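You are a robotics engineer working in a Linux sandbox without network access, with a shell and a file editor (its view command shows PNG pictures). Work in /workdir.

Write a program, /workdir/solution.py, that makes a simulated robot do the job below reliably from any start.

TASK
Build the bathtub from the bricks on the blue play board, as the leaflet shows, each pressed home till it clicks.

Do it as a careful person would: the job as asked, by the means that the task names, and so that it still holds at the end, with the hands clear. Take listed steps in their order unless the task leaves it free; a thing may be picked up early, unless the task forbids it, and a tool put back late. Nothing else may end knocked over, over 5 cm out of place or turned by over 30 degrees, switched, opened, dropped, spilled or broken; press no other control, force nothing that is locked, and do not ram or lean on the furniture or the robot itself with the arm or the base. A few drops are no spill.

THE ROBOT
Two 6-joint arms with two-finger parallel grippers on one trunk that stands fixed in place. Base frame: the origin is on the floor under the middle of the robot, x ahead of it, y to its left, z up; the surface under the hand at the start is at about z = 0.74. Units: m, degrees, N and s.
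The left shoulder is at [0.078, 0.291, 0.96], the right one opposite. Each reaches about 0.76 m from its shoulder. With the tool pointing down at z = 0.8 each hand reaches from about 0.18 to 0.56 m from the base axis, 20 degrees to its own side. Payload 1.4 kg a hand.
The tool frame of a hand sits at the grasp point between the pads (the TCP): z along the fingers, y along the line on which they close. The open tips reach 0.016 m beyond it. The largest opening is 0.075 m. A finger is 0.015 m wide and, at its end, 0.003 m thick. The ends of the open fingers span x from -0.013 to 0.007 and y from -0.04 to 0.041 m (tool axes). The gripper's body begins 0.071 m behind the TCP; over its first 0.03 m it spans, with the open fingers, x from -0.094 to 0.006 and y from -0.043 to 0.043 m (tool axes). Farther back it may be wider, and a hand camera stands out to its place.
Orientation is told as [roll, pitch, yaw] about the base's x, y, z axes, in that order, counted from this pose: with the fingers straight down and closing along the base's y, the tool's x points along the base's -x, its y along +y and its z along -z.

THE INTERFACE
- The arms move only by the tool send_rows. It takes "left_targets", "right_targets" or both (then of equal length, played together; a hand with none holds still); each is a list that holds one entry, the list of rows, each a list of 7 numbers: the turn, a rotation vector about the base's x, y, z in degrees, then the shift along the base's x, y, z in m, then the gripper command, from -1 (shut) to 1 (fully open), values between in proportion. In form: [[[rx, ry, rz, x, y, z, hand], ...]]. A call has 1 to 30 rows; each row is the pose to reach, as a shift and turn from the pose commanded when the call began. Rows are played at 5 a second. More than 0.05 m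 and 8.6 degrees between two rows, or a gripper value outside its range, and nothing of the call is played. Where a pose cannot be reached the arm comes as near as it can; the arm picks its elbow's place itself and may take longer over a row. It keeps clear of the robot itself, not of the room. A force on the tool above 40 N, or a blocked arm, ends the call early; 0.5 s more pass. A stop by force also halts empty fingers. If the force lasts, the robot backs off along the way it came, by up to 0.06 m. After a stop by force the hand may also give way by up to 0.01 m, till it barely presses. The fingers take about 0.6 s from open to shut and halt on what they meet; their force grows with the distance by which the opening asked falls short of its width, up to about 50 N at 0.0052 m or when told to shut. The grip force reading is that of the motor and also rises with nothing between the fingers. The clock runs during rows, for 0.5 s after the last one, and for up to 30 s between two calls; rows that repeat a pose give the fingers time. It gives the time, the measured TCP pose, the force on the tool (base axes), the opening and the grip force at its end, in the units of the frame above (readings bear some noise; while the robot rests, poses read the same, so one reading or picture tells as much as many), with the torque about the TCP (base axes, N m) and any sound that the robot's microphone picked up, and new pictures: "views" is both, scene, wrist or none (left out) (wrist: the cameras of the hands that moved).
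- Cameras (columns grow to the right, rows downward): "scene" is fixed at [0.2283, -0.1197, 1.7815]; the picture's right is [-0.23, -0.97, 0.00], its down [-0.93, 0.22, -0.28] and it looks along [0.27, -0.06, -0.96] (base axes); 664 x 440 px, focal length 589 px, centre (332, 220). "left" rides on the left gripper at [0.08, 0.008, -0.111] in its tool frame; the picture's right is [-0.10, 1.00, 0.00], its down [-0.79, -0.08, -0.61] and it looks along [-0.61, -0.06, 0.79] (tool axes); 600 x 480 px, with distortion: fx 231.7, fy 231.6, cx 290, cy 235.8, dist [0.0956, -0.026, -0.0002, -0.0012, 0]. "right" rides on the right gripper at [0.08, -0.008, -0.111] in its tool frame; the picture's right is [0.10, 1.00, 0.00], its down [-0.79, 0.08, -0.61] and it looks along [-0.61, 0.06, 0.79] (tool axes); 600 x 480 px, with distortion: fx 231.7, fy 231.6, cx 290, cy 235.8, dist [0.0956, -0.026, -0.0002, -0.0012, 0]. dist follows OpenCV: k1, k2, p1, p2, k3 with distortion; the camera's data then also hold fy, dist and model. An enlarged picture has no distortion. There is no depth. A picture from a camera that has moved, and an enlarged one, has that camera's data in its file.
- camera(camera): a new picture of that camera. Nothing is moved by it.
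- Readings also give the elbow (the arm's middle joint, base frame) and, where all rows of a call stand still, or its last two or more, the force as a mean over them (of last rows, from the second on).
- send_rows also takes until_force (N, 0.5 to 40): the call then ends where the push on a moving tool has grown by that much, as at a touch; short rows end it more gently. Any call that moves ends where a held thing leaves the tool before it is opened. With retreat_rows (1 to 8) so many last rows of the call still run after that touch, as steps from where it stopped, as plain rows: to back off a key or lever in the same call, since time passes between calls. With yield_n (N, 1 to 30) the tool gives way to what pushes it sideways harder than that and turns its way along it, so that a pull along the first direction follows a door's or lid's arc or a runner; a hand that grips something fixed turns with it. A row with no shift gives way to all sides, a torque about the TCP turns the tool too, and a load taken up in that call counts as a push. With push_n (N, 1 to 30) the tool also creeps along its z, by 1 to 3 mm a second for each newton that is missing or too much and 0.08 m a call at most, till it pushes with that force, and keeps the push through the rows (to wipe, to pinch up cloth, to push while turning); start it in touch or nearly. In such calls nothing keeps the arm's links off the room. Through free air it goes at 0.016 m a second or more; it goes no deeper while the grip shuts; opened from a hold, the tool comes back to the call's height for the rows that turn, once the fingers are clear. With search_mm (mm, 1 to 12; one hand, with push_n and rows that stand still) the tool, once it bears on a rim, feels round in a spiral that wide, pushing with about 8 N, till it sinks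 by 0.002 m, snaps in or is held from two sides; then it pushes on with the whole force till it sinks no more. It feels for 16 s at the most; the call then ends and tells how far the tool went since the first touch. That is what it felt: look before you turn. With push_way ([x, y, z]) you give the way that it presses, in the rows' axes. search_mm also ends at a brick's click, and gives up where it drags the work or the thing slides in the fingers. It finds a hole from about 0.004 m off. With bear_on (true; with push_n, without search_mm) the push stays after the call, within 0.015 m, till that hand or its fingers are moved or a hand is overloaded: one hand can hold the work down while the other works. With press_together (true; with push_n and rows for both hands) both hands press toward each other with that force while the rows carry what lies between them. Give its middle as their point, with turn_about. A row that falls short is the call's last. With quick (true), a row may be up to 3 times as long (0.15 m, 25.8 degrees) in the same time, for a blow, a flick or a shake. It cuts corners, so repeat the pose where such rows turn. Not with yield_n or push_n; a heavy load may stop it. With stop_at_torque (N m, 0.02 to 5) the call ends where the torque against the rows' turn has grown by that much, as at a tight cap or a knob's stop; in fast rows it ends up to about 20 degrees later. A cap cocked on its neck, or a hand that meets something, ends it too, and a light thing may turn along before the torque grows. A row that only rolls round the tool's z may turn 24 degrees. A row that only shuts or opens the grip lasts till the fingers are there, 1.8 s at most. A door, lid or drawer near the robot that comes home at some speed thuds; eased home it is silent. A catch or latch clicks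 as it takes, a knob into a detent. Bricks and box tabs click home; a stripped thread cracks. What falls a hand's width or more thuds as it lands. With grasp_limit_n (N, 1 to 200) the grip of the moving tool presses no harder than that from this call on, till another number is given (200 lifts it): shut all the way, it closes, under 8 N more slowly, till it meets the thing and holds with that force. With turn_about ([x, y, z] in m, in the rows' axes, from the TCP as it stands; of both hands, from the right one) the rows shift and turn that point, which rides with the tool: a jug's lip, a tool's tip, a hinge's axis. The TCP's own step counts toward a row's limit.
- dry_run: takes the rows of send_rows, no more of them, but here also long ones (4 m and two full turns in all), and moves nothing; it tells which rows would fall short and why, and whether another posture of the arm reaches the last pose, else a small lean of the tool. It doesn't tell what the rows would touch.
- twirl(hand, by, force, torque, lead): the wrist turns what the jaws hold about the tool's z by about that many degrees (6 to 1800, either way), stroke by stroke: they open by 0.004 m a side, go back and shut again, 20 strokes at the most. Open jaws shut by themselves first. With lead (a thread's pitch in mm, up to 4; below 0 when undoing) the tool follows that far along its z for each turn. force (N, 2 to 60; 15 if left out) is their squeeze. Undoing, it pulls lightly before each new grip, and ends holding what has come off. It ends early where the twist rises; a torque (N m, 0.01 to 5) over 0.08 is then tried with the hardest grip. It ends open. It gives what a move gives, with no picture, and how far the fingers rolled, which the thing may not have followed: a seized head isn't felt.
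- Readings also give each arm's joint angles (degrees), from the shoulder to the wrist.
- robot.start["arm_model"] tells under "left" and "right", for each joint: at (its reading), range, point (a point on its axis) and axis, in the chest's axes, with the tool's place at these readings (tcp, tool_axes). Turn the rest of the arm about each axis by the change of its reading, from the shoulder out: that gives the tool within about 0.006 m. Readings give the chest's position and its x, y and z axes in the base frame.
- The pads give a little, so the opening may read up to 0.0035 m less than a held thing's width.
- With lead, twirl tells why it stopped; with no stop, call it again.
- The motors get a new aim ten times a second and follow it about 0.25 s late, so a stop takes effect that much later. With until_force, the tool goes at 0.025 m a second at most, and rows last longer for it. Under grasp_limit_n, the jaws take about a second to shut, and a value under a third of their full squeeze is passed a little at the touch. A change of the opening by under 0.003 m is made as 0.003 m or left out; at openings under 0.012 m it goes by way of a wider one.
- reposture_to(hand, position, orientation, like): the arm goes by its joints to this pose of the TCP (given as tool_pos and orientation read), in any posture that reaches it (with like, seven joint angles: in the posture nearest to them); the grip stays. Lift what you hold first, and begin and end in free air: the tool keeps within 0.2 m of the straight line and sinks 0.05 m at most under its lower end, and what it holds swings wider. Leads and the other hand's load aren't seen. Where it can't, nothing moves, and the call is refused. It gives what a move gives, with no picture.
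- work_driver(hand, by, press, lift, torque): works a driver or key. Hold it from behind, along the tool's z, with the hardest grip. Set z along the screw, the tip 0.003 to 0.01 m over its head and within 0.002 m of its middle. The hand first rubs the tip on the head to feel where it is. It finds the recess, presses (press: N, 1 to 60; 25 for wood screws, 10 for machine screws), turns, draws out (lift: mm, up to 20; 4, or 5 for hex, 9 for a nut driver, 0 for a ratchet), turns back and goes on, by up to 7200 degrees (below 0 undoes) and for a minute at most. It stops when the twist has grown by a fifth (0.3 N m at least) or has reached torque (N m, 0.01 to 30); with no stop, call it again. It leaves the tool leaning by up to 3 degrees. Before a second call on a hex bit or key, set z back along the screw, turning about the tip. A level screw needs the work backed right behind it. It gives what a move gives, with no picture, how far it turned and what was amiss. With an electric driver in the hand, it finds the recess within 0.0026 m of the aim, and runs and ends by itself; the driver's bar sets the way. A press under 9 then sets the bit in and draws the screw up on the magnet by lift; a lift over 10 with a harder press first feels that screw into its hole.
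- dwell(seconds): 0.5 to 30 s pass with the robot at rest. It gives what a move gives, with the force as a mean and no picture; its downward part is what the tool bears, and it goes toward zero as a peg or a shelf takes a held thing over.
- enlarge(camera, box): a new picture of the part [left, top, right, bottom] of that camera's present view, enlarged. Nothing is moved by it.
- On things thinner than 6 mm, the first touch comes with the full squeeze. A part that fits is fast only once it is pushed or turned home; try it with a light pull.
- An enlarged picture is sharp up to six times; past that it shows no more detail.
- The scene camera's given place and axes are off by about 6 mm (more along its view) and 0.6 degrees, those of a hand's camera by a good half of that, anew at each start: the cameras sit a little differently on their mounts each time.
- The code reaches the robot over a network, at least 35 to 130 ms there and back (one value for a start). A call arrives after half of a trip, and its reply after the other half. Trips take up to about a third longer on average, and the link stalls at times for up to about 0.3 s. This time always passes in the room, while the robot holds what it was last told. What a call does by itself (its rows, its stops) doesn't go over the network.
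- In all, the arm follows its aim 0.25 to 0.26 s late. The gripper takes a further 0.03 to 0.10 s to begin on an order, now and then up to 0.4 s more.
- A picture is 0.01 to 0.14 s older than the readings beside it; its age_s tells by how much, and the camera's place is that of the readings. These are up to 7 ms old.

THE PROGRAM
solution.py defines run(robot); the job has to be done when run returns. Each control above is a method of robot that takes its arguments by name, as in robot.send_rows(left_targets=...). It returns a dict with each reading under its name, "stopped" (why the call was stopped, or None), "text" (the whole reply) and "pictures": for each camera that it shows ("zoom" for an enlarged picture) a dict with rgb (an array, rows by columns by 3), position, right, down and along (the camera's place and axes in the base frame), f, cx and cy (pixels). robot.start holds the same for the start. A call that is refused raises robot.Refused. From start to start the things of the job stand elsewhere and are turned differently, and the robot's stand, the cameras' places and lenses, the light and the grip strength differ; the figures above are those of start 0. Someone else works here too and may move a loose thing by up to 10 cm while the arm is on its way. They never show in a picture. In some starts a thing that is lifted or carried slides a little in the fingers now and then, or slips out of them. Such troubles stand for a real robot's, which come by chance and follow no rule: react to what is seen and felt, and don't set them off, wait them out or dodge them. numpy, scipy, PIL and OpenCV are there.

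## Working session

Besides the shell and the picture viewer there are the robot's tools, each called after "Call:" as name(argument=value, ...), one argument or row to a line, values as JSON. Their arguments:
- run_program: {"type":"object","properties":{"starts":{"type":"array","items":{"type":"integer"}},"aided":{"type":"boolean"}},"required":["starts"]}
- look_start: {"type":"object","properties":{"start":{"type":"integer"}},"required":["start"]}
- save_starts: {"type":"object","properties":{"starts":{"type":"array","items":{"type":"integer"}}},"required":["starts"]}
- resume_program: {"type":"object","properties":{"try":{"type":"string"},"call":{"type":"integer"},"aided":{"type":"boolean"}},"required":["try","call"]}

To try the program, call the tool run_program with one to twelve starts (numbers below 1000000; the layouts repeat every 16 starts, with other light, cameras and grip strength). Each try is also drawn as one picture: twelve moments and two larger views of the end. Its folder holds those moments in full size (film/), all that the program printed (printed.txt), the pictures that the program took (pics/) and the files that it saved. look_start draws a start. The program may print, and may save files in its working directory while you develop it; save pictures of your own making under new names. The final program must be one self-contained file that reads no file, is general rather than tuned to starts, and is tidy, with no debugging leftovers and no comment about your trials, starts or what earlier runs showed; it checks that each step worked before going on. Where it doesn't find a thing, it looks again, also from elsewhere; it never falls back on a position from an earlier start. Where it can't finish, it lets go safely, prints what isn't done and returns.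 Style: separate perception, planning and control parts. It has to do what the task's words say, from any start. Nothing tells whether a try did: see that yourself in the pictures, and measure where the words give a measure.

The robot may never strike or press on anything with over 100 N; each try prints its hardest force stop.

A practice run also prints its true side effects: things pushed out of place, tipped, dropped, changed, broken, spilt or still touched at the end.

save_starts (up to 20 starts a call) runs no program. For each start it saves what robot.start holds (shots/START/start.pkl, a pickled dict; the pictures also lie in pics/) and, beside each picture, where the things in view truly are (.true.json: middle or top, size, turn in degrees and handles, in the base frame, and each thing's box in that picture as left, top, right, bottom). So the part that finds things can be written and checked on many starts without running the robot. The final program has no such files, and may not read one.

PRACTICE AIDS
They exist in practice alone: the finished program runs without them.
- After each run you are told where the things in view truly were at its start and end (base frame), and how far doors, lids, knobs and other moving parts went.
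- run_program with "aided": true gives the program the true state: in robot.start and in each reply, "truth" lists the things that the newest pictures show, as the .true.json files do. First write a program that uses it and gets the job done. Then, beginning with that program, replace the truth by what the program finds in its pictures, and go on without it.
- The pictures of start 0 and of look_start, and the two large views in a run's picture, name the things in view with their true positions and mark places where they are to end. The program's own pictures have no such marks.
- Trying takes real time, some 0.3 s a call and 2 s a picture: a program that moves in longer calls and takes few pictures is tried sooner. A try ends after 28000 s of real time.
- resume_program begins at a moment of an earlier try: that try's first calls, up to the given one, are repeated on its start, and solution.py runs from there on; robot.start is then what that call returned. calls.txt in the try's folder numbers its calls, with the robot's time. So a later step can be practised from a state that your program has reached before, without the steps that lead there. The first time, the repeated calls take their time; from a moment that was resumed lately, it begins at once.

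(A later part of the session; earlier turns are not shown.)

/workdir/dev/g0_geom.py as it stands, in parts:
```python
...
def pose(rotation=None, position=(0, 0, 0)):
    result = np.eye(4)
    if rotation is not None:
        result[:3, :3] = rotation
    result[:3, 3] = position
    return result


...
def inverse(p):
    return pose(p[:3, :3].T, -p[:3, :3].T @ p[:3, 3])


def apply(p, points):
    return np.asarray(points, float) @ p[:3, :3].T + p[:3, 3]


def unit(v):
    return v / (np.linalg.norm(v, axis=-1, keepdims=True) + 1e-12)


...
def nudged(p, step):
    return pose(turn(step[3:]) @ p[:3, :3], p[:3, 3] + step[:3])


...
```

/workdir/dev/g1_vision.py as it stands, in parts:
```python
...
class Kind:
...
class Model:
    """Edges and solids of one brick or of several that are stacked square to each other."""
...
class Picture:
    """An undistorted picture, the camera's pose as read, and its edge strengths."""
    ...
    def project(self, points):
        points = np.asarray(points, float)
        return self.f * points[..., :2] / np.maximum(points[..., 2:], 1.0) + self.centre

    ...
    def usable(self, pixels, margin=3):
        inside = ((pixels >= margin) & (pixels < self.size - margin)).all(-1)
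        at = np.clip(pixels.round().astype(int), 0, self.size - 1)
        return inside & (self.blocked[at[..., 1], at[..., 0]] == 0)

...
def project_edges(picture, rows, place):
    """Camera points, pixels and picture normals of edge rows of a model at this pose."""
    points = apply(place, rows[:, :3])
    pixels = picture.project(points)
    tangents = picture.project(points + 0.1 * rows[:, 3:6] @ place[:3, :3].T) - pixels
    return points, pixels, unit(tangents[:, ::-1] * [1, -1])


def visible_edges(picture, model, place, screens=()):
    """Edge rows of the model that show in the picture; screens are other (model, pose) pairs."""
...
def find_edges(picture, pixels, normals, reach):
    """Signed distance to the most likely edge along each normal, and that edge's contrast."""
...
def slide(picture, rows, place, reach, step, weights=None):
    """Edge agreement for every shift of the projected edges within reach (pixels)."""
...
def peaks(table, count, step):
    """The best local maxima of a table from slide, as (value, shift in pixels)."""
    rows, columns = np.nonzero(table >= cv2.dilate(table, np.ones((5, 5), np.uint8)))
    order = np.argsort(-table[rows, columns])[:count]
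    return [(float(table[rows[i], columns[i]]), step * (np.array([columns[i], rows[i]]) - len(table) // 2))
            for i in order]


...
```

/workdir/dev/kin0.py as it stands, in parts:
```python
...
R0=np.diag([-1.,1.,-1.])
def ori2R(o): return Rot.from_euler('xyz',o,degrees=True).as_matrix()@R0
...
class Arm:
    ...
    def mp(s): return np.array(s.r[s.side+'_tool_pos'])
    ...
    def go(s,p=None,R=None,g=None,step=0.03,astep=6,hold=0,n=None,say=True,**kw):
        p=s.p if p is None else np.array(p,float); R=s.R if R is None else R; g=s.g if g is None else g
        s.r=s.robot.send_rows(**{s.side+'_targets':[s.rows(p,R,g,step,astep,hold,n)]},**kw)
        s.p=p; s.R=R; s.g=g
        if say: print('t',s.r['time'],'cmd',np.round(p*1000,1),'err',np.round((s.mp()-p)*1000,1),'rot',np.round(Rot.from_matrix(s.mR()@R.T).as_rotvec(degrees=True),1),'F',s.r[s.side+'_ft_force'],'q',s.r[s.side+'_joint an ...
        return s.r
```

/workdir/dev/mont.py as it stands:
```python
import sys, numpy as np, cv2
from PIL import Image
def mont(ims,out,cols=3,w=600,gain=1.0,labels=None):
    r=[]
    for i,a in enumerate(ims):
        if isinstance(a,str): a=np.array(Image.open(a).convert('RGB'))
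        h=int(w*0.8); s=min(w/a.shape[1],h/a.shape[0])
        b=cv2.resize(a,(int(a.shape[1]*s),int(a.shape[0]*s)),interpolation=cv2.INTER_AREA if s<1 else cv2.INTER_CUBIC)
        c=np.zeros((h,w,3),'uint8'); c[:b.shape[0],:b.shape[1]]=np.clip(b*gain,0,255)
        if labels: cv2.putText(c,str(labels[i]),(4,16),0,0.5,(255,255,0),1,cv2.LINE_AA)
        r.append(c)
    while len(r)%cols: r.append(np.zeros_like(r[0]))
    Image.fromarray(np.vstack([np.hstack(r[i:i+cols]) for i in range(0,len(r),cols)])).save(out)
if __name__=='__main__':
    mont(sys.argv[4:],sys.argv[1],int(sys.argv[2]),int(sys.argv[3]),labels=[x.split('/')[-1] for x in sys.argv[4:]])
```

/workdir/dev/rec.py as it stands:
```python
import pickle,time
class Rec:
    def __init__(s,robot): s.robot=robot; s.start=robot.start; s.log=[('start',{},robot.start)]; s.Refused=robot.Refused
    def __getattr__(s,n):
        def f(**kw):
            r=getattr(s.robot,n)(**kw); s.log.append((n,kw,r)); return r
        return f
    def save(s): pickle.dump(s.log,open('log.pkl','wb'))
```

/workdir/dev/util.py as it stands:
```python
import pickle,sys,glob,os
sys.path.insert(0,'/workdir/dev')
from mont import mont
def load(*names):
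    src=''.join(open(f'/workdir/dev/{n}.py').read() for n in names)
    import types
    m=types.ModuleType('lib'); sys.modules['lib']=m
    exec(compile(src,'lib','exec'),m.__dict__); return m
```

View /workdir/pics/a.png

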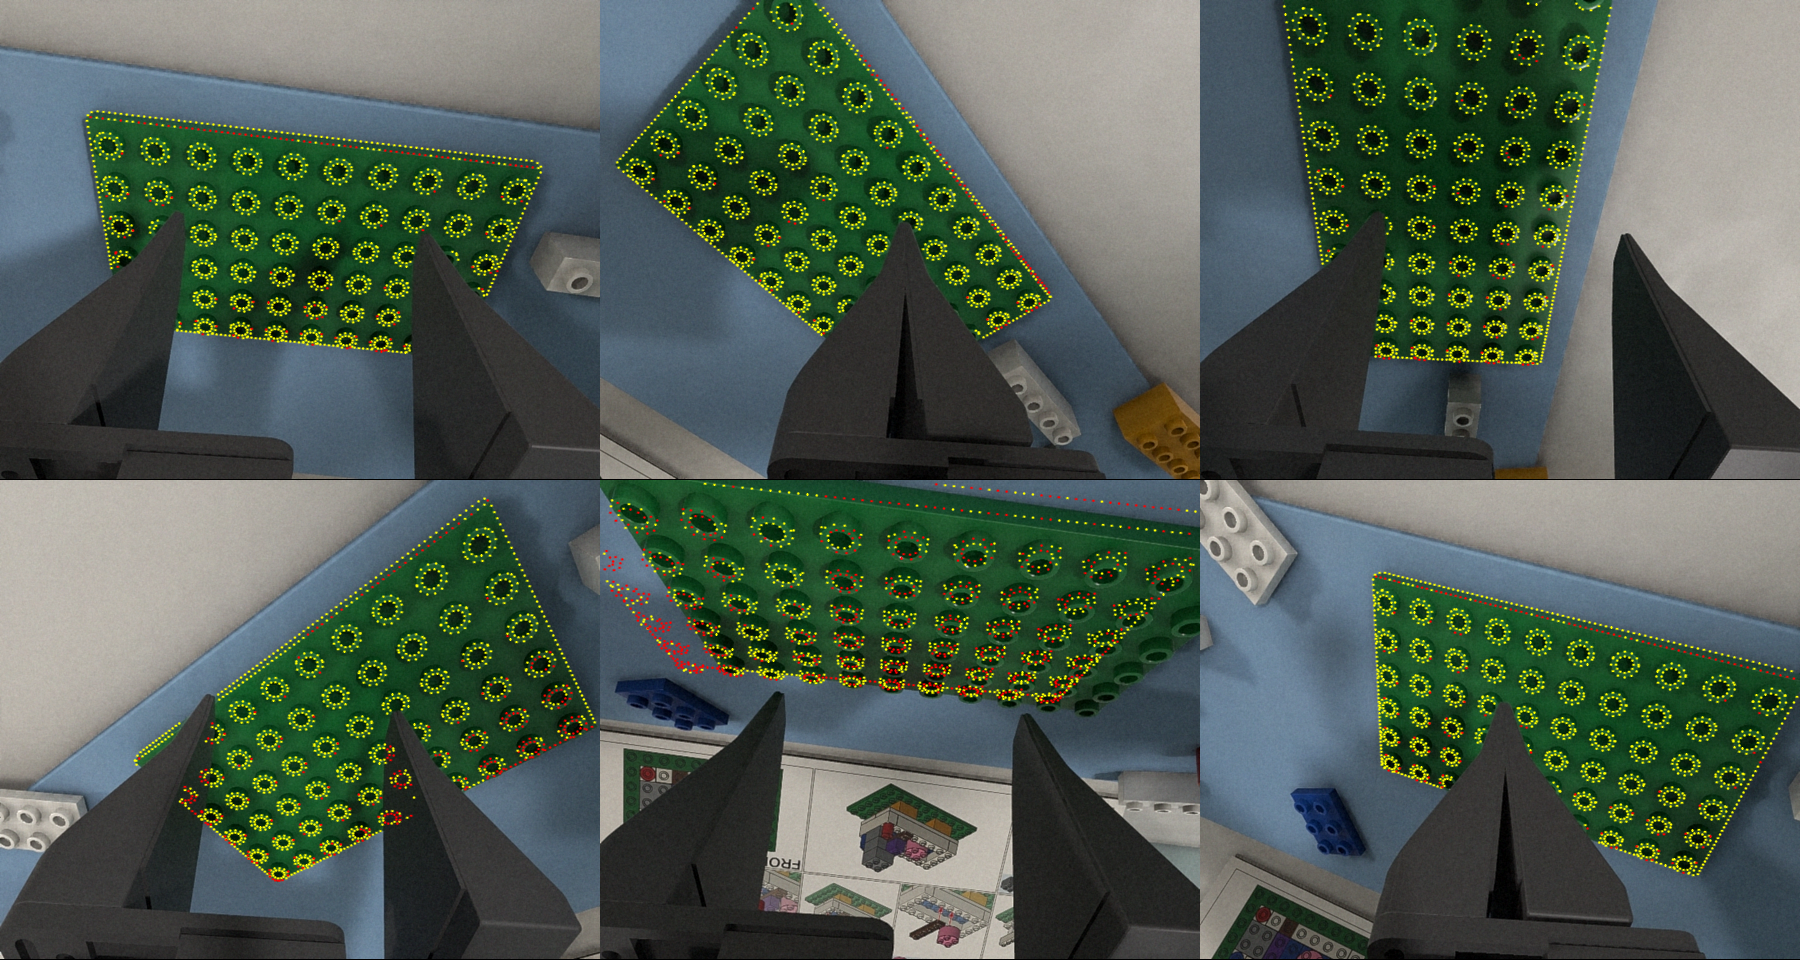

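```bash
cd /workdir; cat >> dev/util.py <<'E'
import cv2,numpy as np
def draw(pic,rows,place,sup=None,img=None,s=1,col=(255,255,0)):
    img=cv2.resize(pic.rgb,None,fx=s,fy=s,interpolation=cv2.INTER_CUBIC) if img is None else img
    px=(pic.project(rows[:,:3]@place[:3,:3].T+place[:3,3])+.5)*s-.5
    for i,p in enumerate(px):
        if abs(p).max()>1e4: continue
        c=col if sup is None or sup[i]>.4 else (255,0,0)
        cv2.circle(img,tuple((p*16).round().astype(int)),10,c,-1,cv2.LINE_AA,4)
    return img
def use(g,*names):
    L=load(*names); g.update({k:v for k,v in L.__dict__.items() if not k.startswith('__')}); return L
np.set_printoptions(suppress=True,linewidth=200,precision=2)
E
cat > /tmp/b.py <<'E'
import sys; sys.path.insert(0,'/workdir/dev')
from util import *
L=use(globals(),'g0_geom','g1_vision')
M=Model([(Kind('green',10,6,PLATE),pose())],rim_points=24)
out=pickle.load(open('/tmp/fits.pkl','rb'))
for run,res in out.items():
    log=pickle.load(open(run+'/log.pkl','rb')); S=[]
    for i,P,sc,W in res:
        if sc<.74: continue
        pic=Picture(log[i][2]['pictures']['zoom'])
        c=pic.rgb.astype(float); grn=(c[...,1]>1.25*c[...,0])&(c[...,1]>1.15*c[...,2])
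        dark=(~grn)&(c.max(2)<80)&(c.max(2)-c.min(2)<14)
        pic.blocked=cv2.dilate(cv2.morphologyEx(dark.astype('uint8'),cv2.MORPH_OPEN,np.ones((7,7))),np.ones((7,7)))
        rows=visible_edges(pic,M,P); rows=rows[rows[:,6]<3]
        pts,px,n=project_edges(pic,rows,P); off,con=find_edges(pic,px,n,2)
        al=pic.f/pts[:,2:]*np.c_[n,-(n*pts[:,:2]).sum(1)/pts[:,2]]
        J=np.c_[al,np.radians(np.cross(pts-P[:3,3],al))]
        alm=al@P[:3,:3]; rad=np.c_[rows[:,4],-rows[:,3],0*rows[:,0]]
        lab=rows[:,6]
        outw=np.c_[np.sign(rows[:,0])*(abs(rows[:,0])>79.5),np.sign(rows[:,1])*(abs(rows[:,1])>47.5),0*lab]*(lab==0)[:,None]
        J=np.c_[J,(alm*rad).sum(1)*(lab==1),(alm*rad).sum(1)*(lab==2),alm[:,2]*(lab>0),(alm*outw).sum(1),alm[:,2]*((lab==0)&(rows[:,2]<.1))]
        w=con**2/(con**2+.02**2); x=np.zeros(11)
        for k in range(5):
            ww=w/(1+((off-J@x)/.5)**2)**2
            x=np.linalg.solve(J.T@(ww[:,None]*J)+1e-3*np.eye(11),J.T@(ww*off))
        S.append(x[6:])
    print(run,len(S),'dR,dr,dH,dOut,dBot',np.median(S,0),np.std(S,0))
E
python3 /tmp/b.py
cat dev/kin0.py dev/rec.py > solution.py; cat >> solution.py <<'E'
def run(robot):
    robot=Rec(robot)
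    a=Arm(robot,'right'); b=Arm(robot,'left')
    a.go([0.36,-0.2,0.86],ori2R([0,0,0]),say=False)
    for g in (1,0.5,0,-0.55,-1):
        a.go([0.30,-0.2,0.82],g=g,hold=3,say=False)
        robot.enlarge(camera='right',box=[140,130,440,370])
        for bx in {1:([195,175,295,255],[300,175,400,255]),-1:([240,185,340,265],)}.get(g,()):
            robot.enlarge(camera='right',box=bx)
    a.go([0.33,-0.04,0.86],g=-0.1,say=False)
    for yaw,g in ((0,-0.1),(45,-0.1),(90,-0.1),(90,-1)):
        a.go([0.33,-0.04,0.86],ori2R([0,0,yaw]),g=g,hold=2,say=False)
        if yaw==0:
            b.go([0.30,0.16,0.90],ori2R([0,0,-90]),say=False); b.go([0.32,0.10,0.88],ori2R([-35,0,0])@R0.T@ori2R([0,0,-90]),say=False)
        r=robot.camera(camera='left')
        for cam in ('left','scene'):
            p=robot.camera(camera=cam)['pictures'][cam]; v=a.mp()+[0,0,0.025]-p['position']
            u=np.array([v@p['right'],v@p['down']])/(v@p['along'])*p['f']+[p['cx'],p['cy']]
            h=75 if cam=='left' else 55
            robot.enlarge(camera=cam,box=[int(u[0]-h),int(u[1]-h*.75),int(u[0]+h),int(u[1]+h*.75)])
    robot.save()
E
```

```text
runs/005_start10 15 dR,dr,dH,dOut,dBot [-0.04 -0.28 -0.4  -0.42 -0.33] [0.02 0.04 0.27 0.15 3.9 ]
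runs/005_start12 20 dR,dr,dH,dOut,dBot [-0.05 -0.18 -0.3  -0.34 -0.11] [0.02 0.02 0.23 0.14 0.49]
runs/005_start14 12 dR,dr,dH,dOut,dBot [-0.02 -0.31 -0.33 -0.48 -0.19] [0.02 0.05 0.22 0.09 3.17]
runs/005_start4 15 dR,dr,dH,dOut,dBot [-0.05 -0.22 -0.29 -0.36  0.  ] [0.02 0.03 0.29 0.13 0.66]
```

Call:
run_program(
  starts=[13],
)

```text
start 13: the program ran to its end; ended at 32 s after 41 calls; force stops 0; side effects: none; picture: runs/006_start13/film.png
truly, at the start (base frame, m): green base plate middle [0.448, -0.236, 0.753], turned 38.0 degrees; yellow two-by-four brick middle [0.639, 0.098, 0.759], turned -91.0 degrees; yellow two-by-four brick middle [0.472, 0.082, 0.759], turned -94.0 degrees; white two-by-eight building plate middle [0.461, -0.424, 0.753], turned -90.0 degrees; white two-by-eight building plate middle [0.523, -0.026, 0.753], turned 91.0 degrees; blue two-by-three building plate middle [0.454, -0.58, 0.753], turned 34.0 degrees; blue two-by-three building plate middle [0.552, -0.384, 0.753], turned -90.0 degrees; white one-by-six brick middle [0.615, -0.422, 0.759], turned 74.0 degrees; white one-by-six brick middle [0.642, -0.041, 0.759], turned 111.0 degrees; white one-by-four brick middle [0.6, -0.571, 0.759], turned 12.0 degrees; white one-by-four brick middle [0.471, -0.047, 0.759], turned 59.0 degrees; pink round brick middle [0.643, -0.139, 0.759], turned 72.0 degrees; brown one-by-four building plate middle [0.516, 0.098, 0.753], turned 88.0 degrees; purple one-by-two brick middle [0.525, -0.466, 0.759], turned -68.0 degrees; grey one-by-two brick middle [0.447, -0.638, 0.759], turned 135.0 degrees; red round brick middle [0.507, -0.128, 0.759], turned -83.0 degrees
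truly, at the end (base frame, m): green base plate middle [0.448, -0.236, 0.753], turned 38.0 degrees; yellow two-by-four brick middle [0.639, 0.098, 0.759], turned -91.0 degrees; yellow two-by-four brick middle [0.472, 0.082, 0.759], turned -94.0 degrees; white two-by-eight building plate middle [0.461, -0.424, 0.753], turned -90.0 degrees; white two-by-eight building plate middle [0.523, -0.026, 0.753], turned 91.0 degrees; blue two-by-three building plate middle [0.454, -0.58, 0.753], turned 34.0 degrees; blue two-by-three building plate middle [0.552, -0.384, 0.753], turned -90.0 degrees; white one-by-six brick middle [0.615, -0.422, 0.759], turned 74.0 degrees; white one-by-six brick middle [0.642, -0.041, 0.759], turned 111.0 degrees; white one-by-four brick middle [0.6, -0.571, 0.759], turned 12.0 degrees; white one-by-four brick middle [0.471, -0.047, 0.759], turned 59.0 degrees; pink round brick middle [0.643, -0.139, 0.759], turned 72.0 degrees; brown one-by-four building plate middle [0.516, 0.098, 0.753], turned 88.0 degrees; purple one-by-two brick middle [0.525, -0.466, 0.759], turned -68.0 degrees; grey one-by-two brick middle [0.447, -0.638, 0.759], turned 135.0 degrees; red round brick middle [0.507, -0.128, 0.759], turned -83.0 degrees
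```

```bash
cd /workdir/runs/006_start13/pics; Z=$(ls *zoom.png); echo $Z; python3 /workdir/dev/mont.py /workdir/pics/a.png 4 480 $Z
```

```text
003_zoom.png 005_zoom.png 006_zoom.png 008_zoom.png 010_zoom.png 013_zoom.png 015_zoom.png 016_zoom.png 025_zoom.png 027_zoom.png 031_zoom.png 033_zoom.png 037_zoom.png 039_zoom.png 043_zoom.png 045_zoom.png
```

View /workdir/pics/a.png

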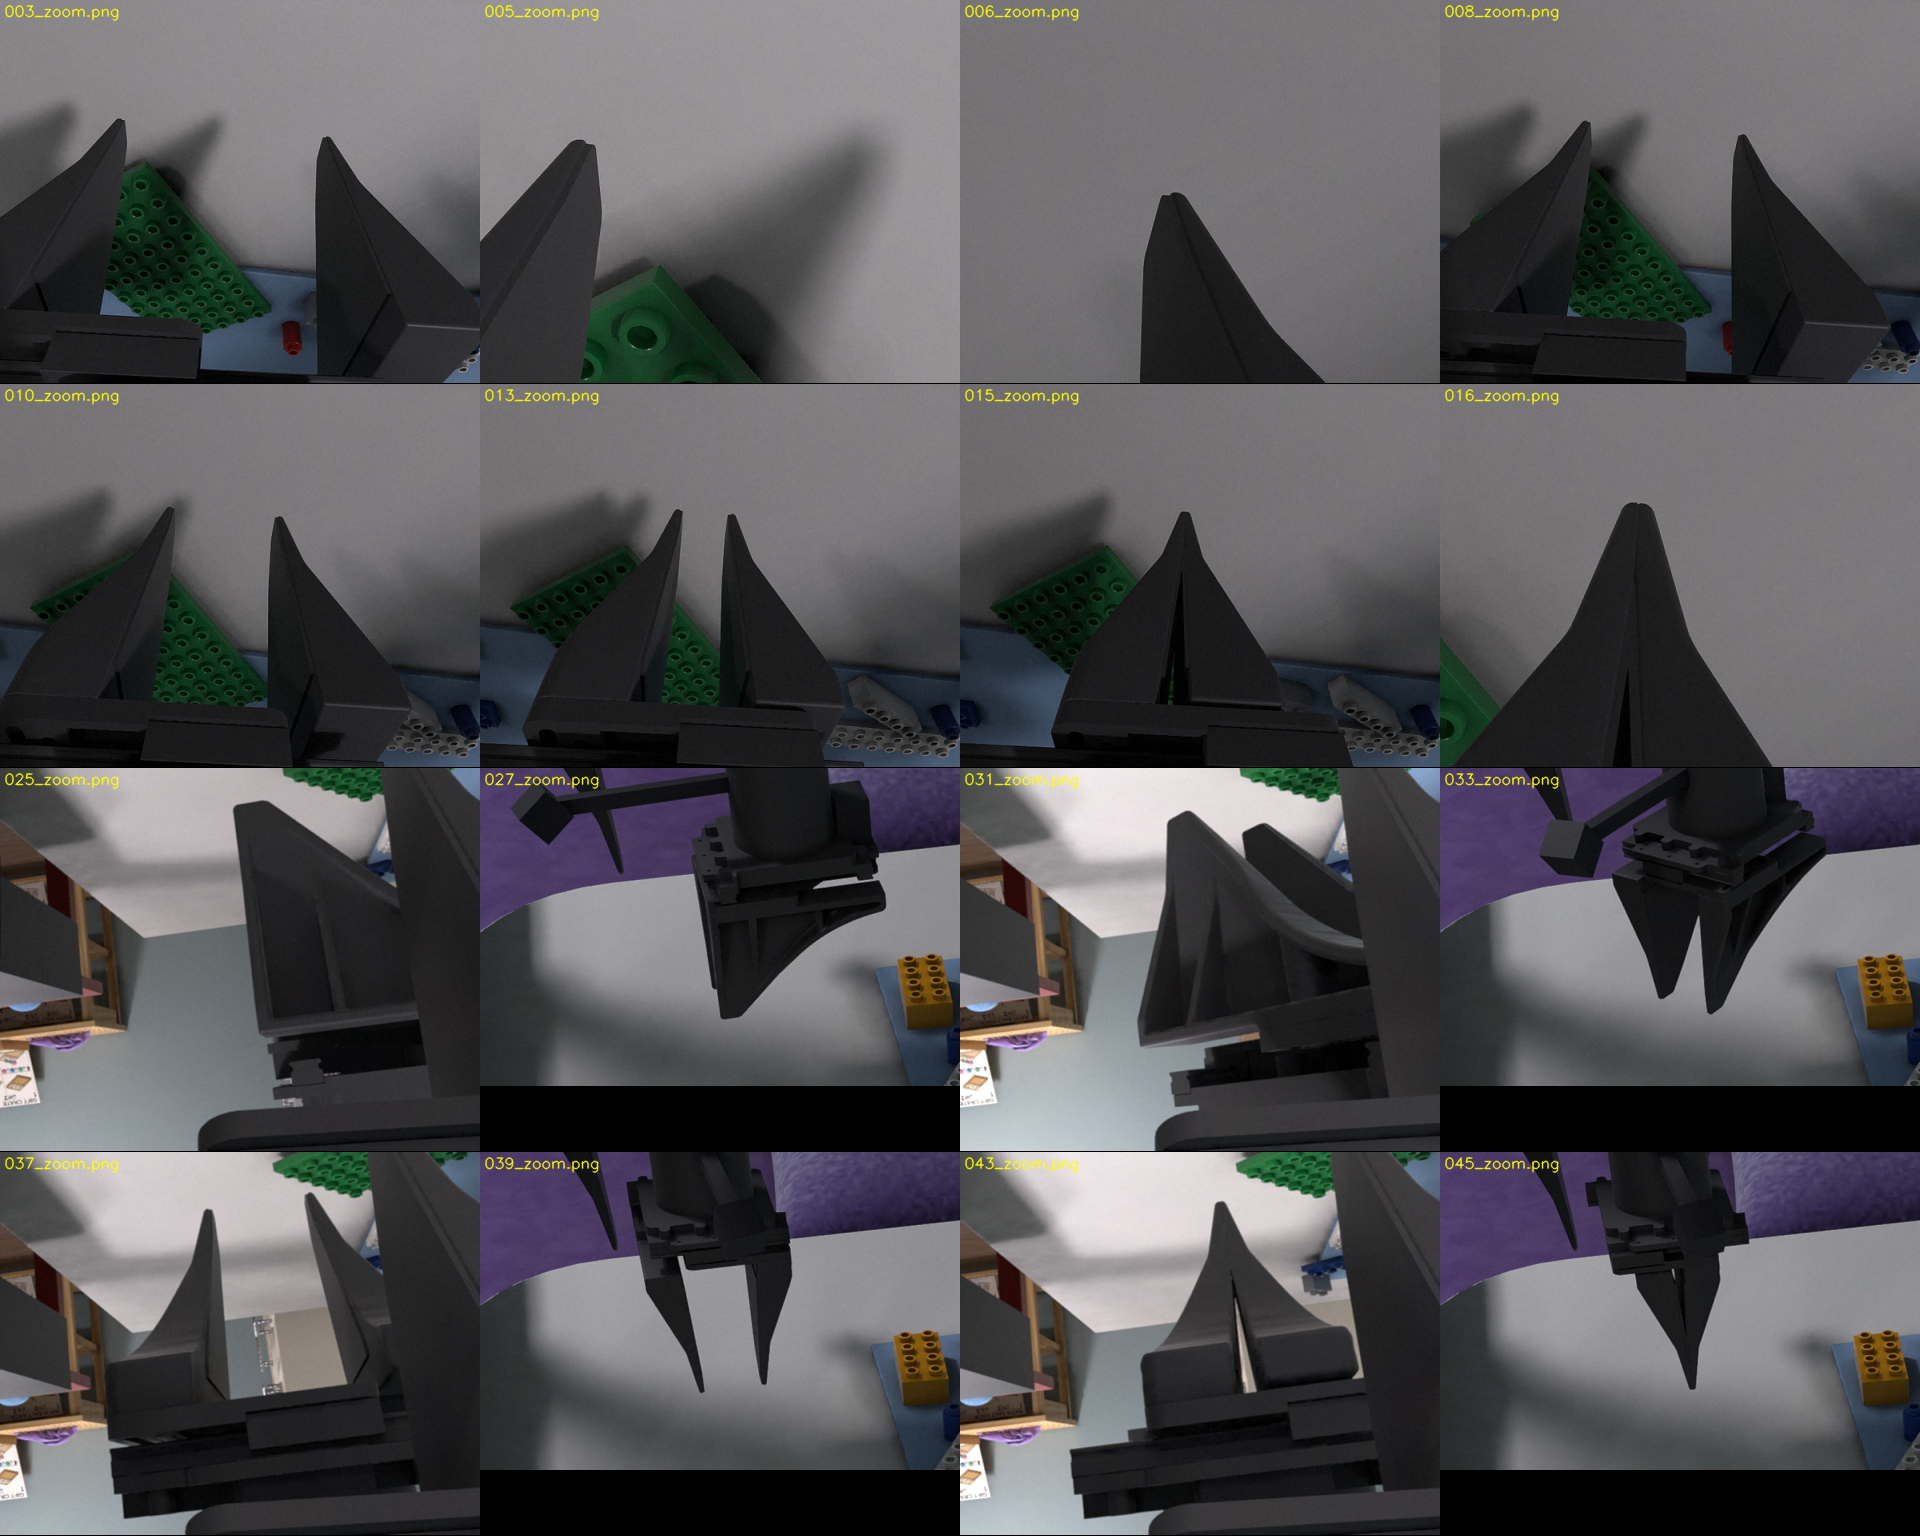

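```bash
cd /workdir; sed -i 's/^STUD_HEIGHT, STUD_RADIUS, HOLE_RADIUS, PLAY = .*/STUD_HEIGHT, STUD_RADIUS, HOLE_RADIUS, PLAY = 4.1, 4.66, 2.77, 0.4/' dev/g1_vision.py
cat > /tmp/c.py <<'E'
import sys; sys.path.insert(0,'/workdir/dev')
from util import *
L=use(globals(),'g0_geom','g1_vision')
from kin0 import ori2R
log=pickle.load(open('runs/006_start13/log.pkl','rb'))
ims=[]
for i,(n,kw,r) in enumerate(log):
    if n=='send_rows': rd=r
    if n=='enlarge' and kw['camera']=='right':
        pic=Picture(r['pictures']['zoom']); T=pose(ori2R(rd['right_orientation']),1000*np.array(rd['right_tool_pos']))
        C=inverse(T)@pic.camera; w=rd['right_gripper_width']*1000
        c=cv2.GaussianBlur(pic.rgb,(0,0),1).astype(float); m=((c.max(2)<62)&(c[...,1]<1.15*c[...,0]+2)&(c[...,2]<1.2*c[...,0]+3)).astype('uint8')
        m=cv2.morphologyEx(m,cv2.MORPH_OPEN,np.ones((3,3)))
        img=np.clip(pic.rgb*2.,0,255).astype('uint8')
        # grid of nominal points on the inner faces
        for sg in (1,-1):
            for z in (16,6,-4,-24,-44,-64):
                for x in (7,-3,-13,-33):
                    p=pic.project(apply(inverse(C),[x,sg*w/2,z])); cv2.circle(img,tuple(p.round().astype(int)),2,(255,255,0) if x==7 else (0,255,255),-1)
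        ims.append(img); print(i,w,C[:3,3],pic.f,pic.centre)
mont([ims[k] for k in (0,1,2,4,6,7)],'pics/a.png',3,600)
E
python3 /tmp/c.py
```

```text
3 75.1 [  79.98   -6.62 -112.46] 472.8 [298.8 211.5]
4 75.1 [  79.98   -6.62 -112.46] 1392.7 [565.3 362.5]
5 75.1 [  80.08   -6.62 -112.45] 1392.7 [-55.1 362.5]
7 55.9 [  80.38   -6.61 -112.13] 472.8 [298.8 211.5]
9 38.1 [  80.29   -6.57 -112.12] 472.8 [298.8 211.5]
11 17.0 [  80.29   -6.57 -112.22] 472.8 [298.8 211.5]
13 0.0 [  80.29   -6.57 -112.22] 472.8 [298.8 211.5]
14 0.0 [  80.29   -6.57 -112.22] 1391.3 [299.2 303. ]
```

View /workdir/pics/a.png

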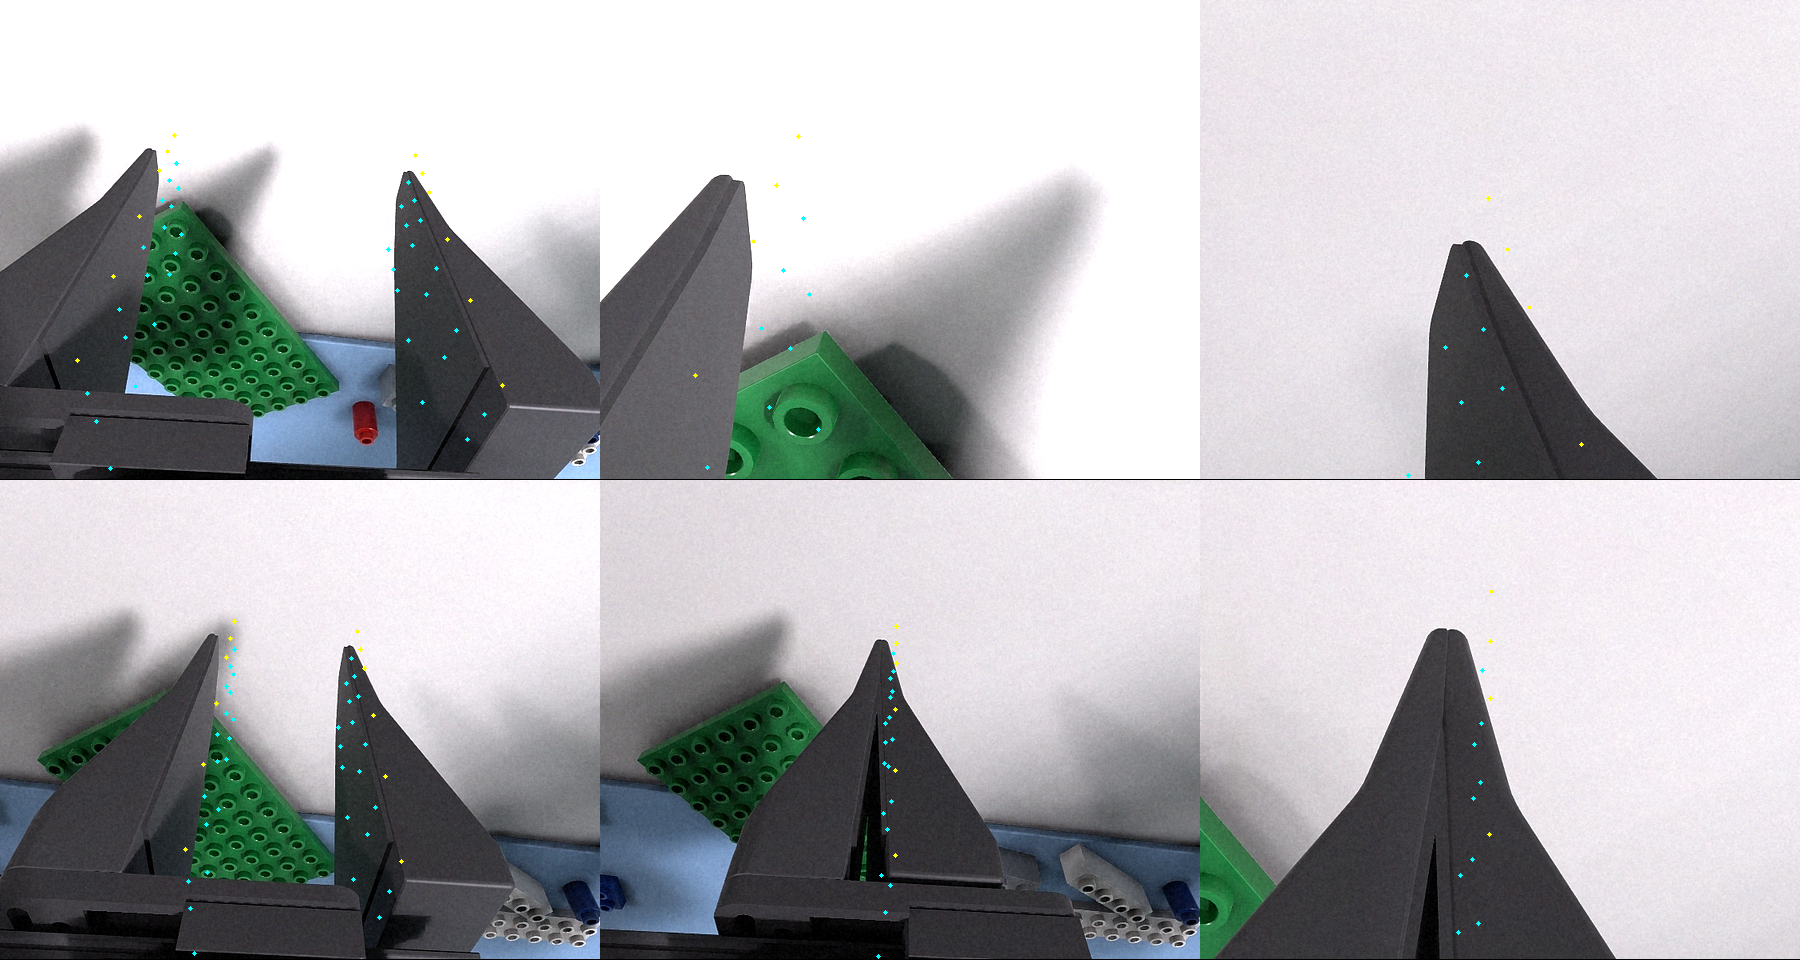

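```bash
cd /workdir; cat > /tmp/d.py <<'E'
import sys; sys.path.insert(0,'/workdir/dev')
from util import *
L=use(globals(),'g0_geom','g1_vision')
from kin0 import ori2R
from scipy.optimize import least_squares
runs=['runs/006_start13']+sorted(glob.glob('runs/005_*'))
obs=[]; C0=[]
for k,run in enumerate(runs):
    log=pickle.load(open(run+'/log.pkl','rb')); Cs=[]; seen={}
    for i,(n,kw,r) in enumerate(log):
        if n=='send_rows': rd=r
        if n=='enlarge' and kw['camera']=='right':
            pic=Picture(r['pictures']['zoom']); T=pose(ori2R(rd['right_orientation']),1000*np.array(rd['right_tool_pos']))
            Cs.append(inverse(T)@pic.camera); w=rd['right_gripper_width']*1000
            key=round(w/10); seen[key]=seen.get(key,0)+1
            if seen[key]<=3: obs.append((k,pic,w))
    C0.append(pose(Rotation.from_matrix([c[:3,:3] for c in Cs]).mean().as_matrix(),np.mean([c[:3,3] for c in Cs],0)))
    print(run,C0[-1][:3,3],C0[-1][:3,:3].T.ravel())
V=np.array([[5,2,16],[6,6.5,-12],[6,23,-66],[4,0,16],[-3,0,16],[-35,0,-25.]])
segs=[(0,1,.12,.9),(1,2,.08,.85),(3,4,.2,.8),(4,5,.06,.9),(0,3,.35,.65)]
def pts(V,w,sg): return np.c_[V[:,0],sg*(V[:,1]+w/2),V[:,2]]
hand=[(0,-1,0,150,149),(0,-1,1,103,202),(0,-1,3,155,151),(0,-1,4,158,180),(0,1,0,411,171),(0,1,1,448,227),(0,1,3,404,173),(0,1,4,396,202),(0,1,2,600,376),(6,-1,0,276,161),(6,1,0,287,161),(6,-1,1,253,215),(6,1,1,304,218),(6,1,2,392,352),(0,-1,5,141,300),(0,1,5,396,325)]
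def unpack(x): return x[:18].reshape(6,3),[nudged(inverse(C0[k]),x[18+6*k:24+6*k]) for k in range(len(runs))]
def pri(x): return np.r_[(x[:18]-V.ravel())/6,(x[2]-16)*10,x[10]*3,(x[18:].reshape(-1,6)/[2,2,2,.25,.25,.25]).ravel()]
def f0(x):
    v,P=unpack(x); return np.r_[np.concatenate([obs[o][1].project(apply(P[0],pts(v,obs[o][2],sg)[j]))-[a,b] for o,sg,j,a,b in hand]),pri(x)]
x=least_squares(f0,np.r_[V.ravel(),np.zeros(6*len(runs))]).x
def samples(v,w):
    R=[]
    for sg in (-1,1):
        p=pts(v,w,sg)
        for a,b,s,e in segs:
            if w<12 and a>=3: continue
            n={0:10,1:12,3:4,4:14}[a] if (a,b)!=(0,3) else 2
            t=np.linspace(s,e,n)[:,None]; R.append(np.c_[p[a]+t*(p[b]-p[a]),np.tile(unit(p[b]-p[a]),(n,1)),np.zeros((n,2))])
    return np.vstack(R)
v,P=unpack(x)
for k in range(1,len(runs)):
    tb=0
    for kk,pic,w in obs:
        if kk==k: tb=tb+slide(pic,samples(v,w),P[k],24,1); f=pic.f
    s=peaks(tb,1,1)[0][1]; x[18+6*k:20+6*k]=s*150/f
for reach in (8,6,4,3,2,2):
    v,P=unpack(x); E=[]
    for k,pic,w in obs:
        rows=samples(v,w); _,px,n=project_edges(pic,rows,P[k]); off,con=find_edges(pic,px,n,reach*(2 if pic.f>1000 else 1))
        E.append((px+off[:,None]*n,n,(con>.03)*pic.usable(px)))
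    def f1(x):
        v,P=unpack(x)
        return np.r_[np.concatenate([((pic.project(apply(P[k],samples(v,w)[:,:3]))-e[0])*e[1]).sum(1)*e[2] for (k,pic,w),e in zip(obs,E)]),pri(x)]
    x=least_squares(f1,x,loss='cauchy',f_scale=max(.5,reach/4),max_nfev=8).x
v,P=unpack(x); print(v); print(x[18:].reshape(-1,6)); r=f1(x)[:-50]; print(np.percentile(abs(r[r!=0]),[50,80,95]))
ims=[draw(pic,samples(v,w),P[k],img=np.clip(pic.rgb*1.6,0,255).astype('uint8')) for k,pic,w in obs]
mont([ims[k] for k in (0,1,7,9,22,30)],'pics/a.png',3,600)
E
python3 /tmp/d.py
```

```text
runs/006_start13 [  80.2    -6.59 -112.28] [ 0.1   1.   -0.   -0.79  0.08 -0.61 -0.61  0.06  0.79]
runs/005_start10 [  79.74   -8.47 -111.94] [ 0.1   1.   -0.   -0.79  0.08 -0.61 -0.61  0.06  0.79]
runs/005_start12 [  79.49   -8.04 -112.02] [ 0.1   1.   -0.   -0.79  0.08 -0.61 -0.61  0.06  0.79]
runs/005_start14 [  80.57   -7.03 -112.09] [ 0.1   1.    0.   -0.79  0.08 -0.61 -0.61  0.06  0.79]
runs/005_start4 [  81.09   -7.53 -112.07] [ 0.1   1.    0.   -0.79  0.08 -0.61 -0.61  0.06  0.79]
[[  7.93   1.9   16.  ]
 [  7.49   6.77 -10.61]
 [  8.99  28.03 -65.48]
 [  5.44  -0.    18.71]
 [ -6.77  -0.43  16.66]
 [-41.65   1.38 -24.01]]
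[[-4.31  5.41 -6.1  -0.8  -0.23  0.3 ]
 [ 0.27  1.74  1.65 -0.09  0.28  0.27]
 [-6.63 -0.29 -3.14  0.45  0.08  0.12]
 [ 0.66  5.24 -6.57 -0.01 -0.1   0.19]
 [ 1.33 -0.36 -0.91  0.04  0.39  0.17]]
[0.44 0.98 1.64]
```

View /workdir/pics/a.png

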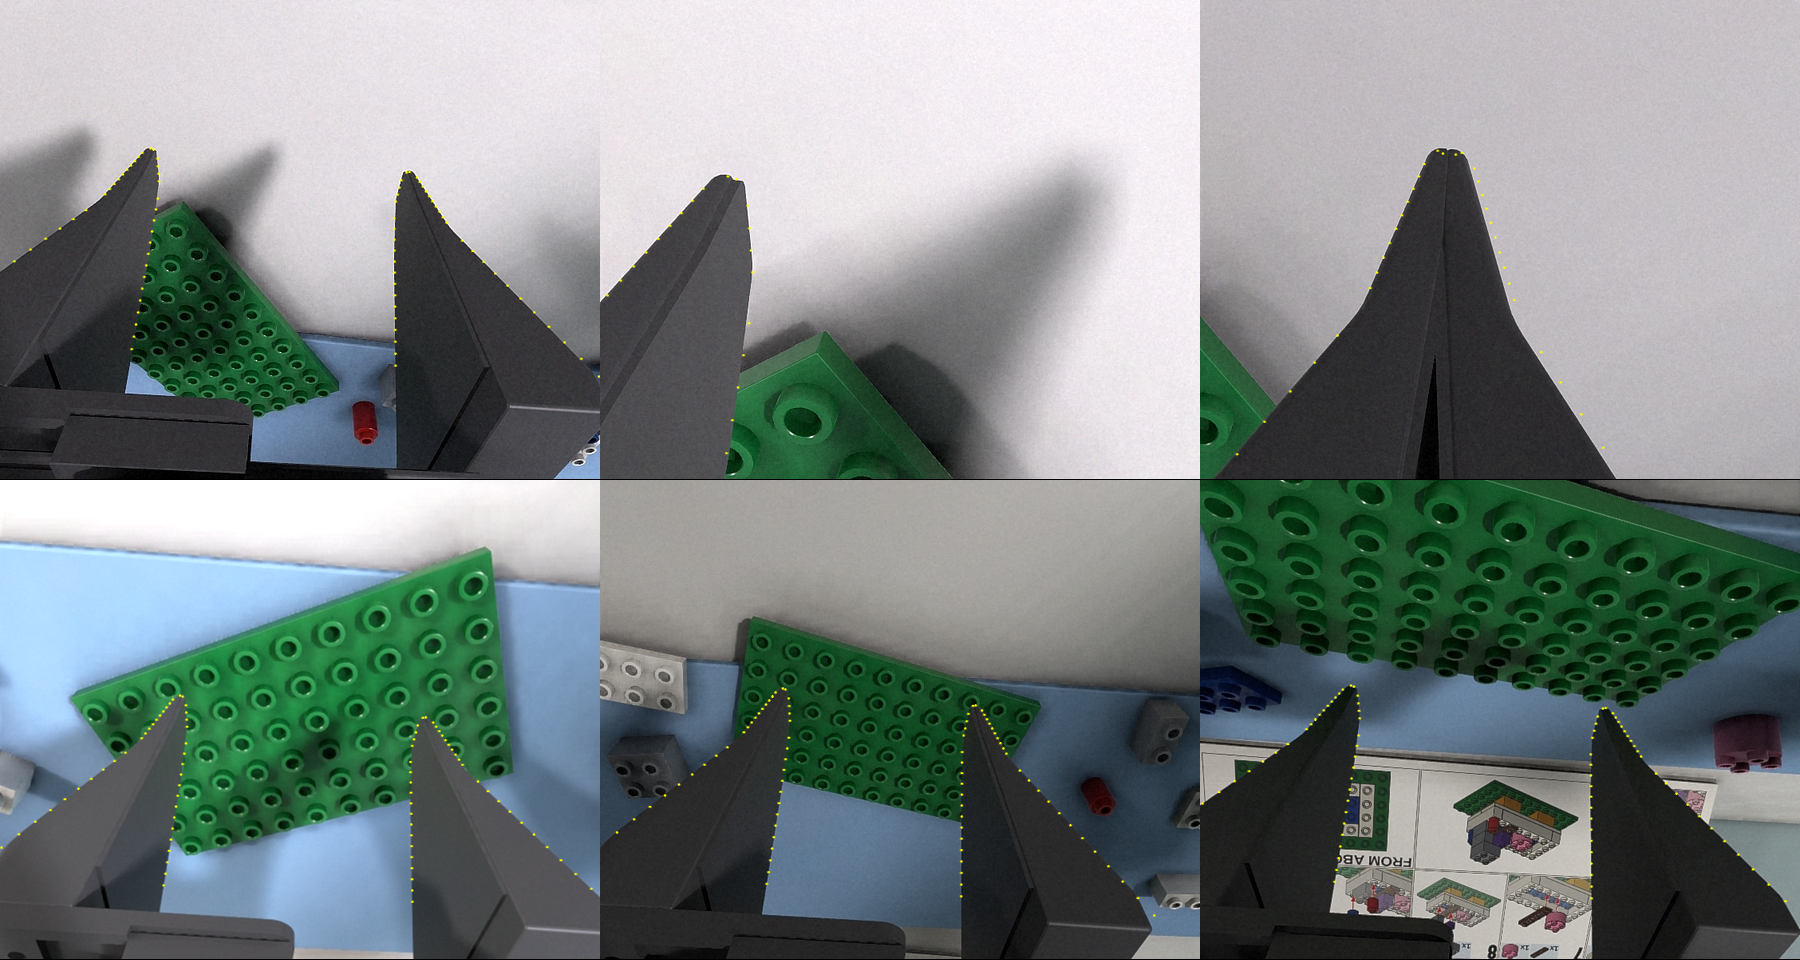

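```bash
cd /workdir; sed -i 's|if seen\[key\]<=3: obs.append((k,pic,w))|if seen[key]<=4: obs.append((k,pic,w))|; s|/\[2,2,2,.25,.25,.25\]|/[4,4,4,.3,.3,.3]|; s|(con>.03)\*pic.usable(px)|(con>.03)*pic.usable(px)*(w>5)|; s|for reach in (8,6,4,3,2,2)|for reach in (8,6,4,4,3,3,2,2,2)|; s|max_nfev=8|max_nfev=25,x_scale="jac"|' /tmp/d.py; cat >> /tmp/d.py <<'E'
for k,pic,w in obs:
    if k>1: continue
    rows=samples(v,w); _,px,n=project_edges(pic,rows,P[k]); off,con=find_edges(pic,px,n,6); h=len(rows)//2
    print(k,w,int(pic.f),[ [round(float(np.median(off[o+a:o+b])),1) for a,b in ((0,10),(10,22),(22,26),(26,40),(40,42)) if o+b<=o+h] for o in (0,h)])
E
python3 /tmp/d.py
cat > /tmp/e.py <<'E'
exec(open('/tmp/b.py').read().replace("J=np.c_[J,(alm*rad)","J=np.c_[J,((px-pic.centre)*n).sum(1)/100,(alm*rad)").replace('zeros(11)','zeros(12)').replace('eye(11)','eye(12)').replace("'dR,dr","'df%,dR,dr"))
E
python3 /tmp/e.py
```

```text
runs/006_start13 [  80.2    -6.59 -112.28] [ 0.1   1.   -0.   -0.79  0.08 -0.61 -0.61  0.06  0.79]
runs/005_start10 [  79.74   -8.47 -111.94] [ 0.1   1.   -0.   -0.79  0.08 -0.61 -0.61  0.06  0.79]
runs/005_start12 [  79.49   -8.04 -112.02] [ 0.1   1.   -0.   -0.79  0.08 -0.61 -0.61  0.06  0.79]
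runs/005_start14 [  80.57   -7.03 -112.09] [ 0.1   1.    0.   -0.79  0.08 -0.61 -0.61  0.06  0.79]
runs/005_start4 [  81.09   -7.53 -112.07] [ 0.1   1.    0.   -0.79  0.08 -0.61 -0.61  0.06  0.79]
[[  6.63   2.5   16.  ]
 [  5.93   7.54 -10.79]
 [  6.63  29.64 -65.39]
 [  5.06   0.05  16.56]
 [ -7.45  -0.3   14.89]
 [-34.86   9.48   7.83]]
[[-4.49  3.89 -4.29 -0.63  0.27  0.13]
 [ 0.41  0.26  3.66 -0.08 -0.05  0.31]
 [-6.64 -1.76 -1.3   0.32  0.04  0.12]
 [ 0.78  3.84 -4.66 -0.05 -0.41  0.19]
 [ 1.45 -1.86  0.84  0.07  0.2   0.15]]
[0.37 0.87 1.48]
0 75.1 472 [[0.2, 0.1, -0.1, 0.5, 0.0], [-0.3, -0.1, 0.2, -0.8, 0.1]]
0 75.1 1392 [[-0.1, -0.5, -0.1, -0.4, 0.9], [-0.3, -1.7, 1.0, 0.6, -0.4]]
0 75.1 1392 [[0.1, -0.6, 1.8, -0.8, -0.6], [0.1, 0.2, -0.1, -1.0, -0.6]]
0 55.9 472 [[-0.0, 0.0, -0.5, 0.8, -0.0], [0.0, 0.2, 0.6, -0.4, 0.1]]
0 38.1 472 [[0.1, 0.1, -0.3, -0.9, 0.1], [-0.1, -0.1, 0.3, -0.8, 0.0]]
0 17.0 472 [[-0.1, -0.3, -1.0, 1.1, 0.1], [0.1, 0.0, 0.7, 1.3, 0.0]]
0 0.0 472 [[3.7, 3.0], [-3.5, -3.9]]
0 0.0 1391 [[-0.1, 0.2], [0.1, -0.5]]
1 74.89999999999999 473 [[-0.4, -0.0, 0.7, -0.4, -0.0], [0.1, 0.1, -0.6, -1.8, -1.3]]
1 74.89999999999999 473 [[-0.8, -0.1, 0.4, 0.7, 0.7], [0.6, 0.1, -0.1, -1.2, 0.3]]
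1 56.0 473 [[-0.9, 0.1, 0.2, 1.9, 0.0], [0.6, -0.1, -0.2, -1.9, -0.2]]
1 0.0 473 [[2.1, 2.3], [-2.3, -2.5]]
1 74.89999999999999 473 [[-0.3, 0.1, 0.4, 0.2, 0.1], [-0.9, -0.1, 0.9, -1.6, 1.0]]
1 38.1 473 [[0.1, 0.1, 0.4, -1.2, 0.4], [-0.7, -0.4, 0.1, -1.6, 0.0]]
1 74.89999999999999 473 [[-0.7, -0.1, 0.4, 2.2, -0.1], [0.2, 0.0, -0.0, -1.9, -0.3]]
1 56.0 473 [[0.8, 0.3, -0.6, -0.5, -0.6], [-0.3, -0.0, -0.5, -1.0, -0.6]]
1 0.0 473 [[2.3, 3.9], [-1.0, -3.1]]
1 37.8 473 [[-1.1, 0.1, 0.5, -0.6, -0.3], [-0.6, -0.1, -0.2, 0.6, -1.2]]
1 55.599999999999994 473 [[-0.8, -0.9, 0.1, -0.5, 0.2], [0.7, 0.2, 0.1, -1.1, 0.2]]
1 0.0 473 [[2.2, 2.6], [-2.3, -3.3]]
1 38.1 473 [[0.6, 0.3, -0.7, -0.3, -0.8], [-0.2, 0.6, 0.1, -1.7, 0.7]]
runs/005_start10 15 df%,dR,dr,dH,dOut,dBot [-0.31  0.   -0.05 -0.26 -0.18 -0.72] [0.18 0.02 0.04 0.22 0.12 3.23]
runs/005_start12 20 df%,dR,dr,dH,dOut,dBot [-0.12 -0.02  0.04 -0.13 -0.08 -0.29] [0.2  0.02 0.02 0.2  0.12 1.58]
runs/005_start14 12 df%,dR,dr,dH,dOut,dBot [-0.35  0.01 -0.08 -0.15 -0.18 -0.23] [0.16 0.02 0.05 0.2  0.09 4.53]
runs/005_start4 15 df%,dR,dr,dH,dOut,dBot [-0.17 -0.02  0.01 -0.3  -0.21 -0.79] [0.18 0.02 0.03 0.26 0.13 0.64]
```

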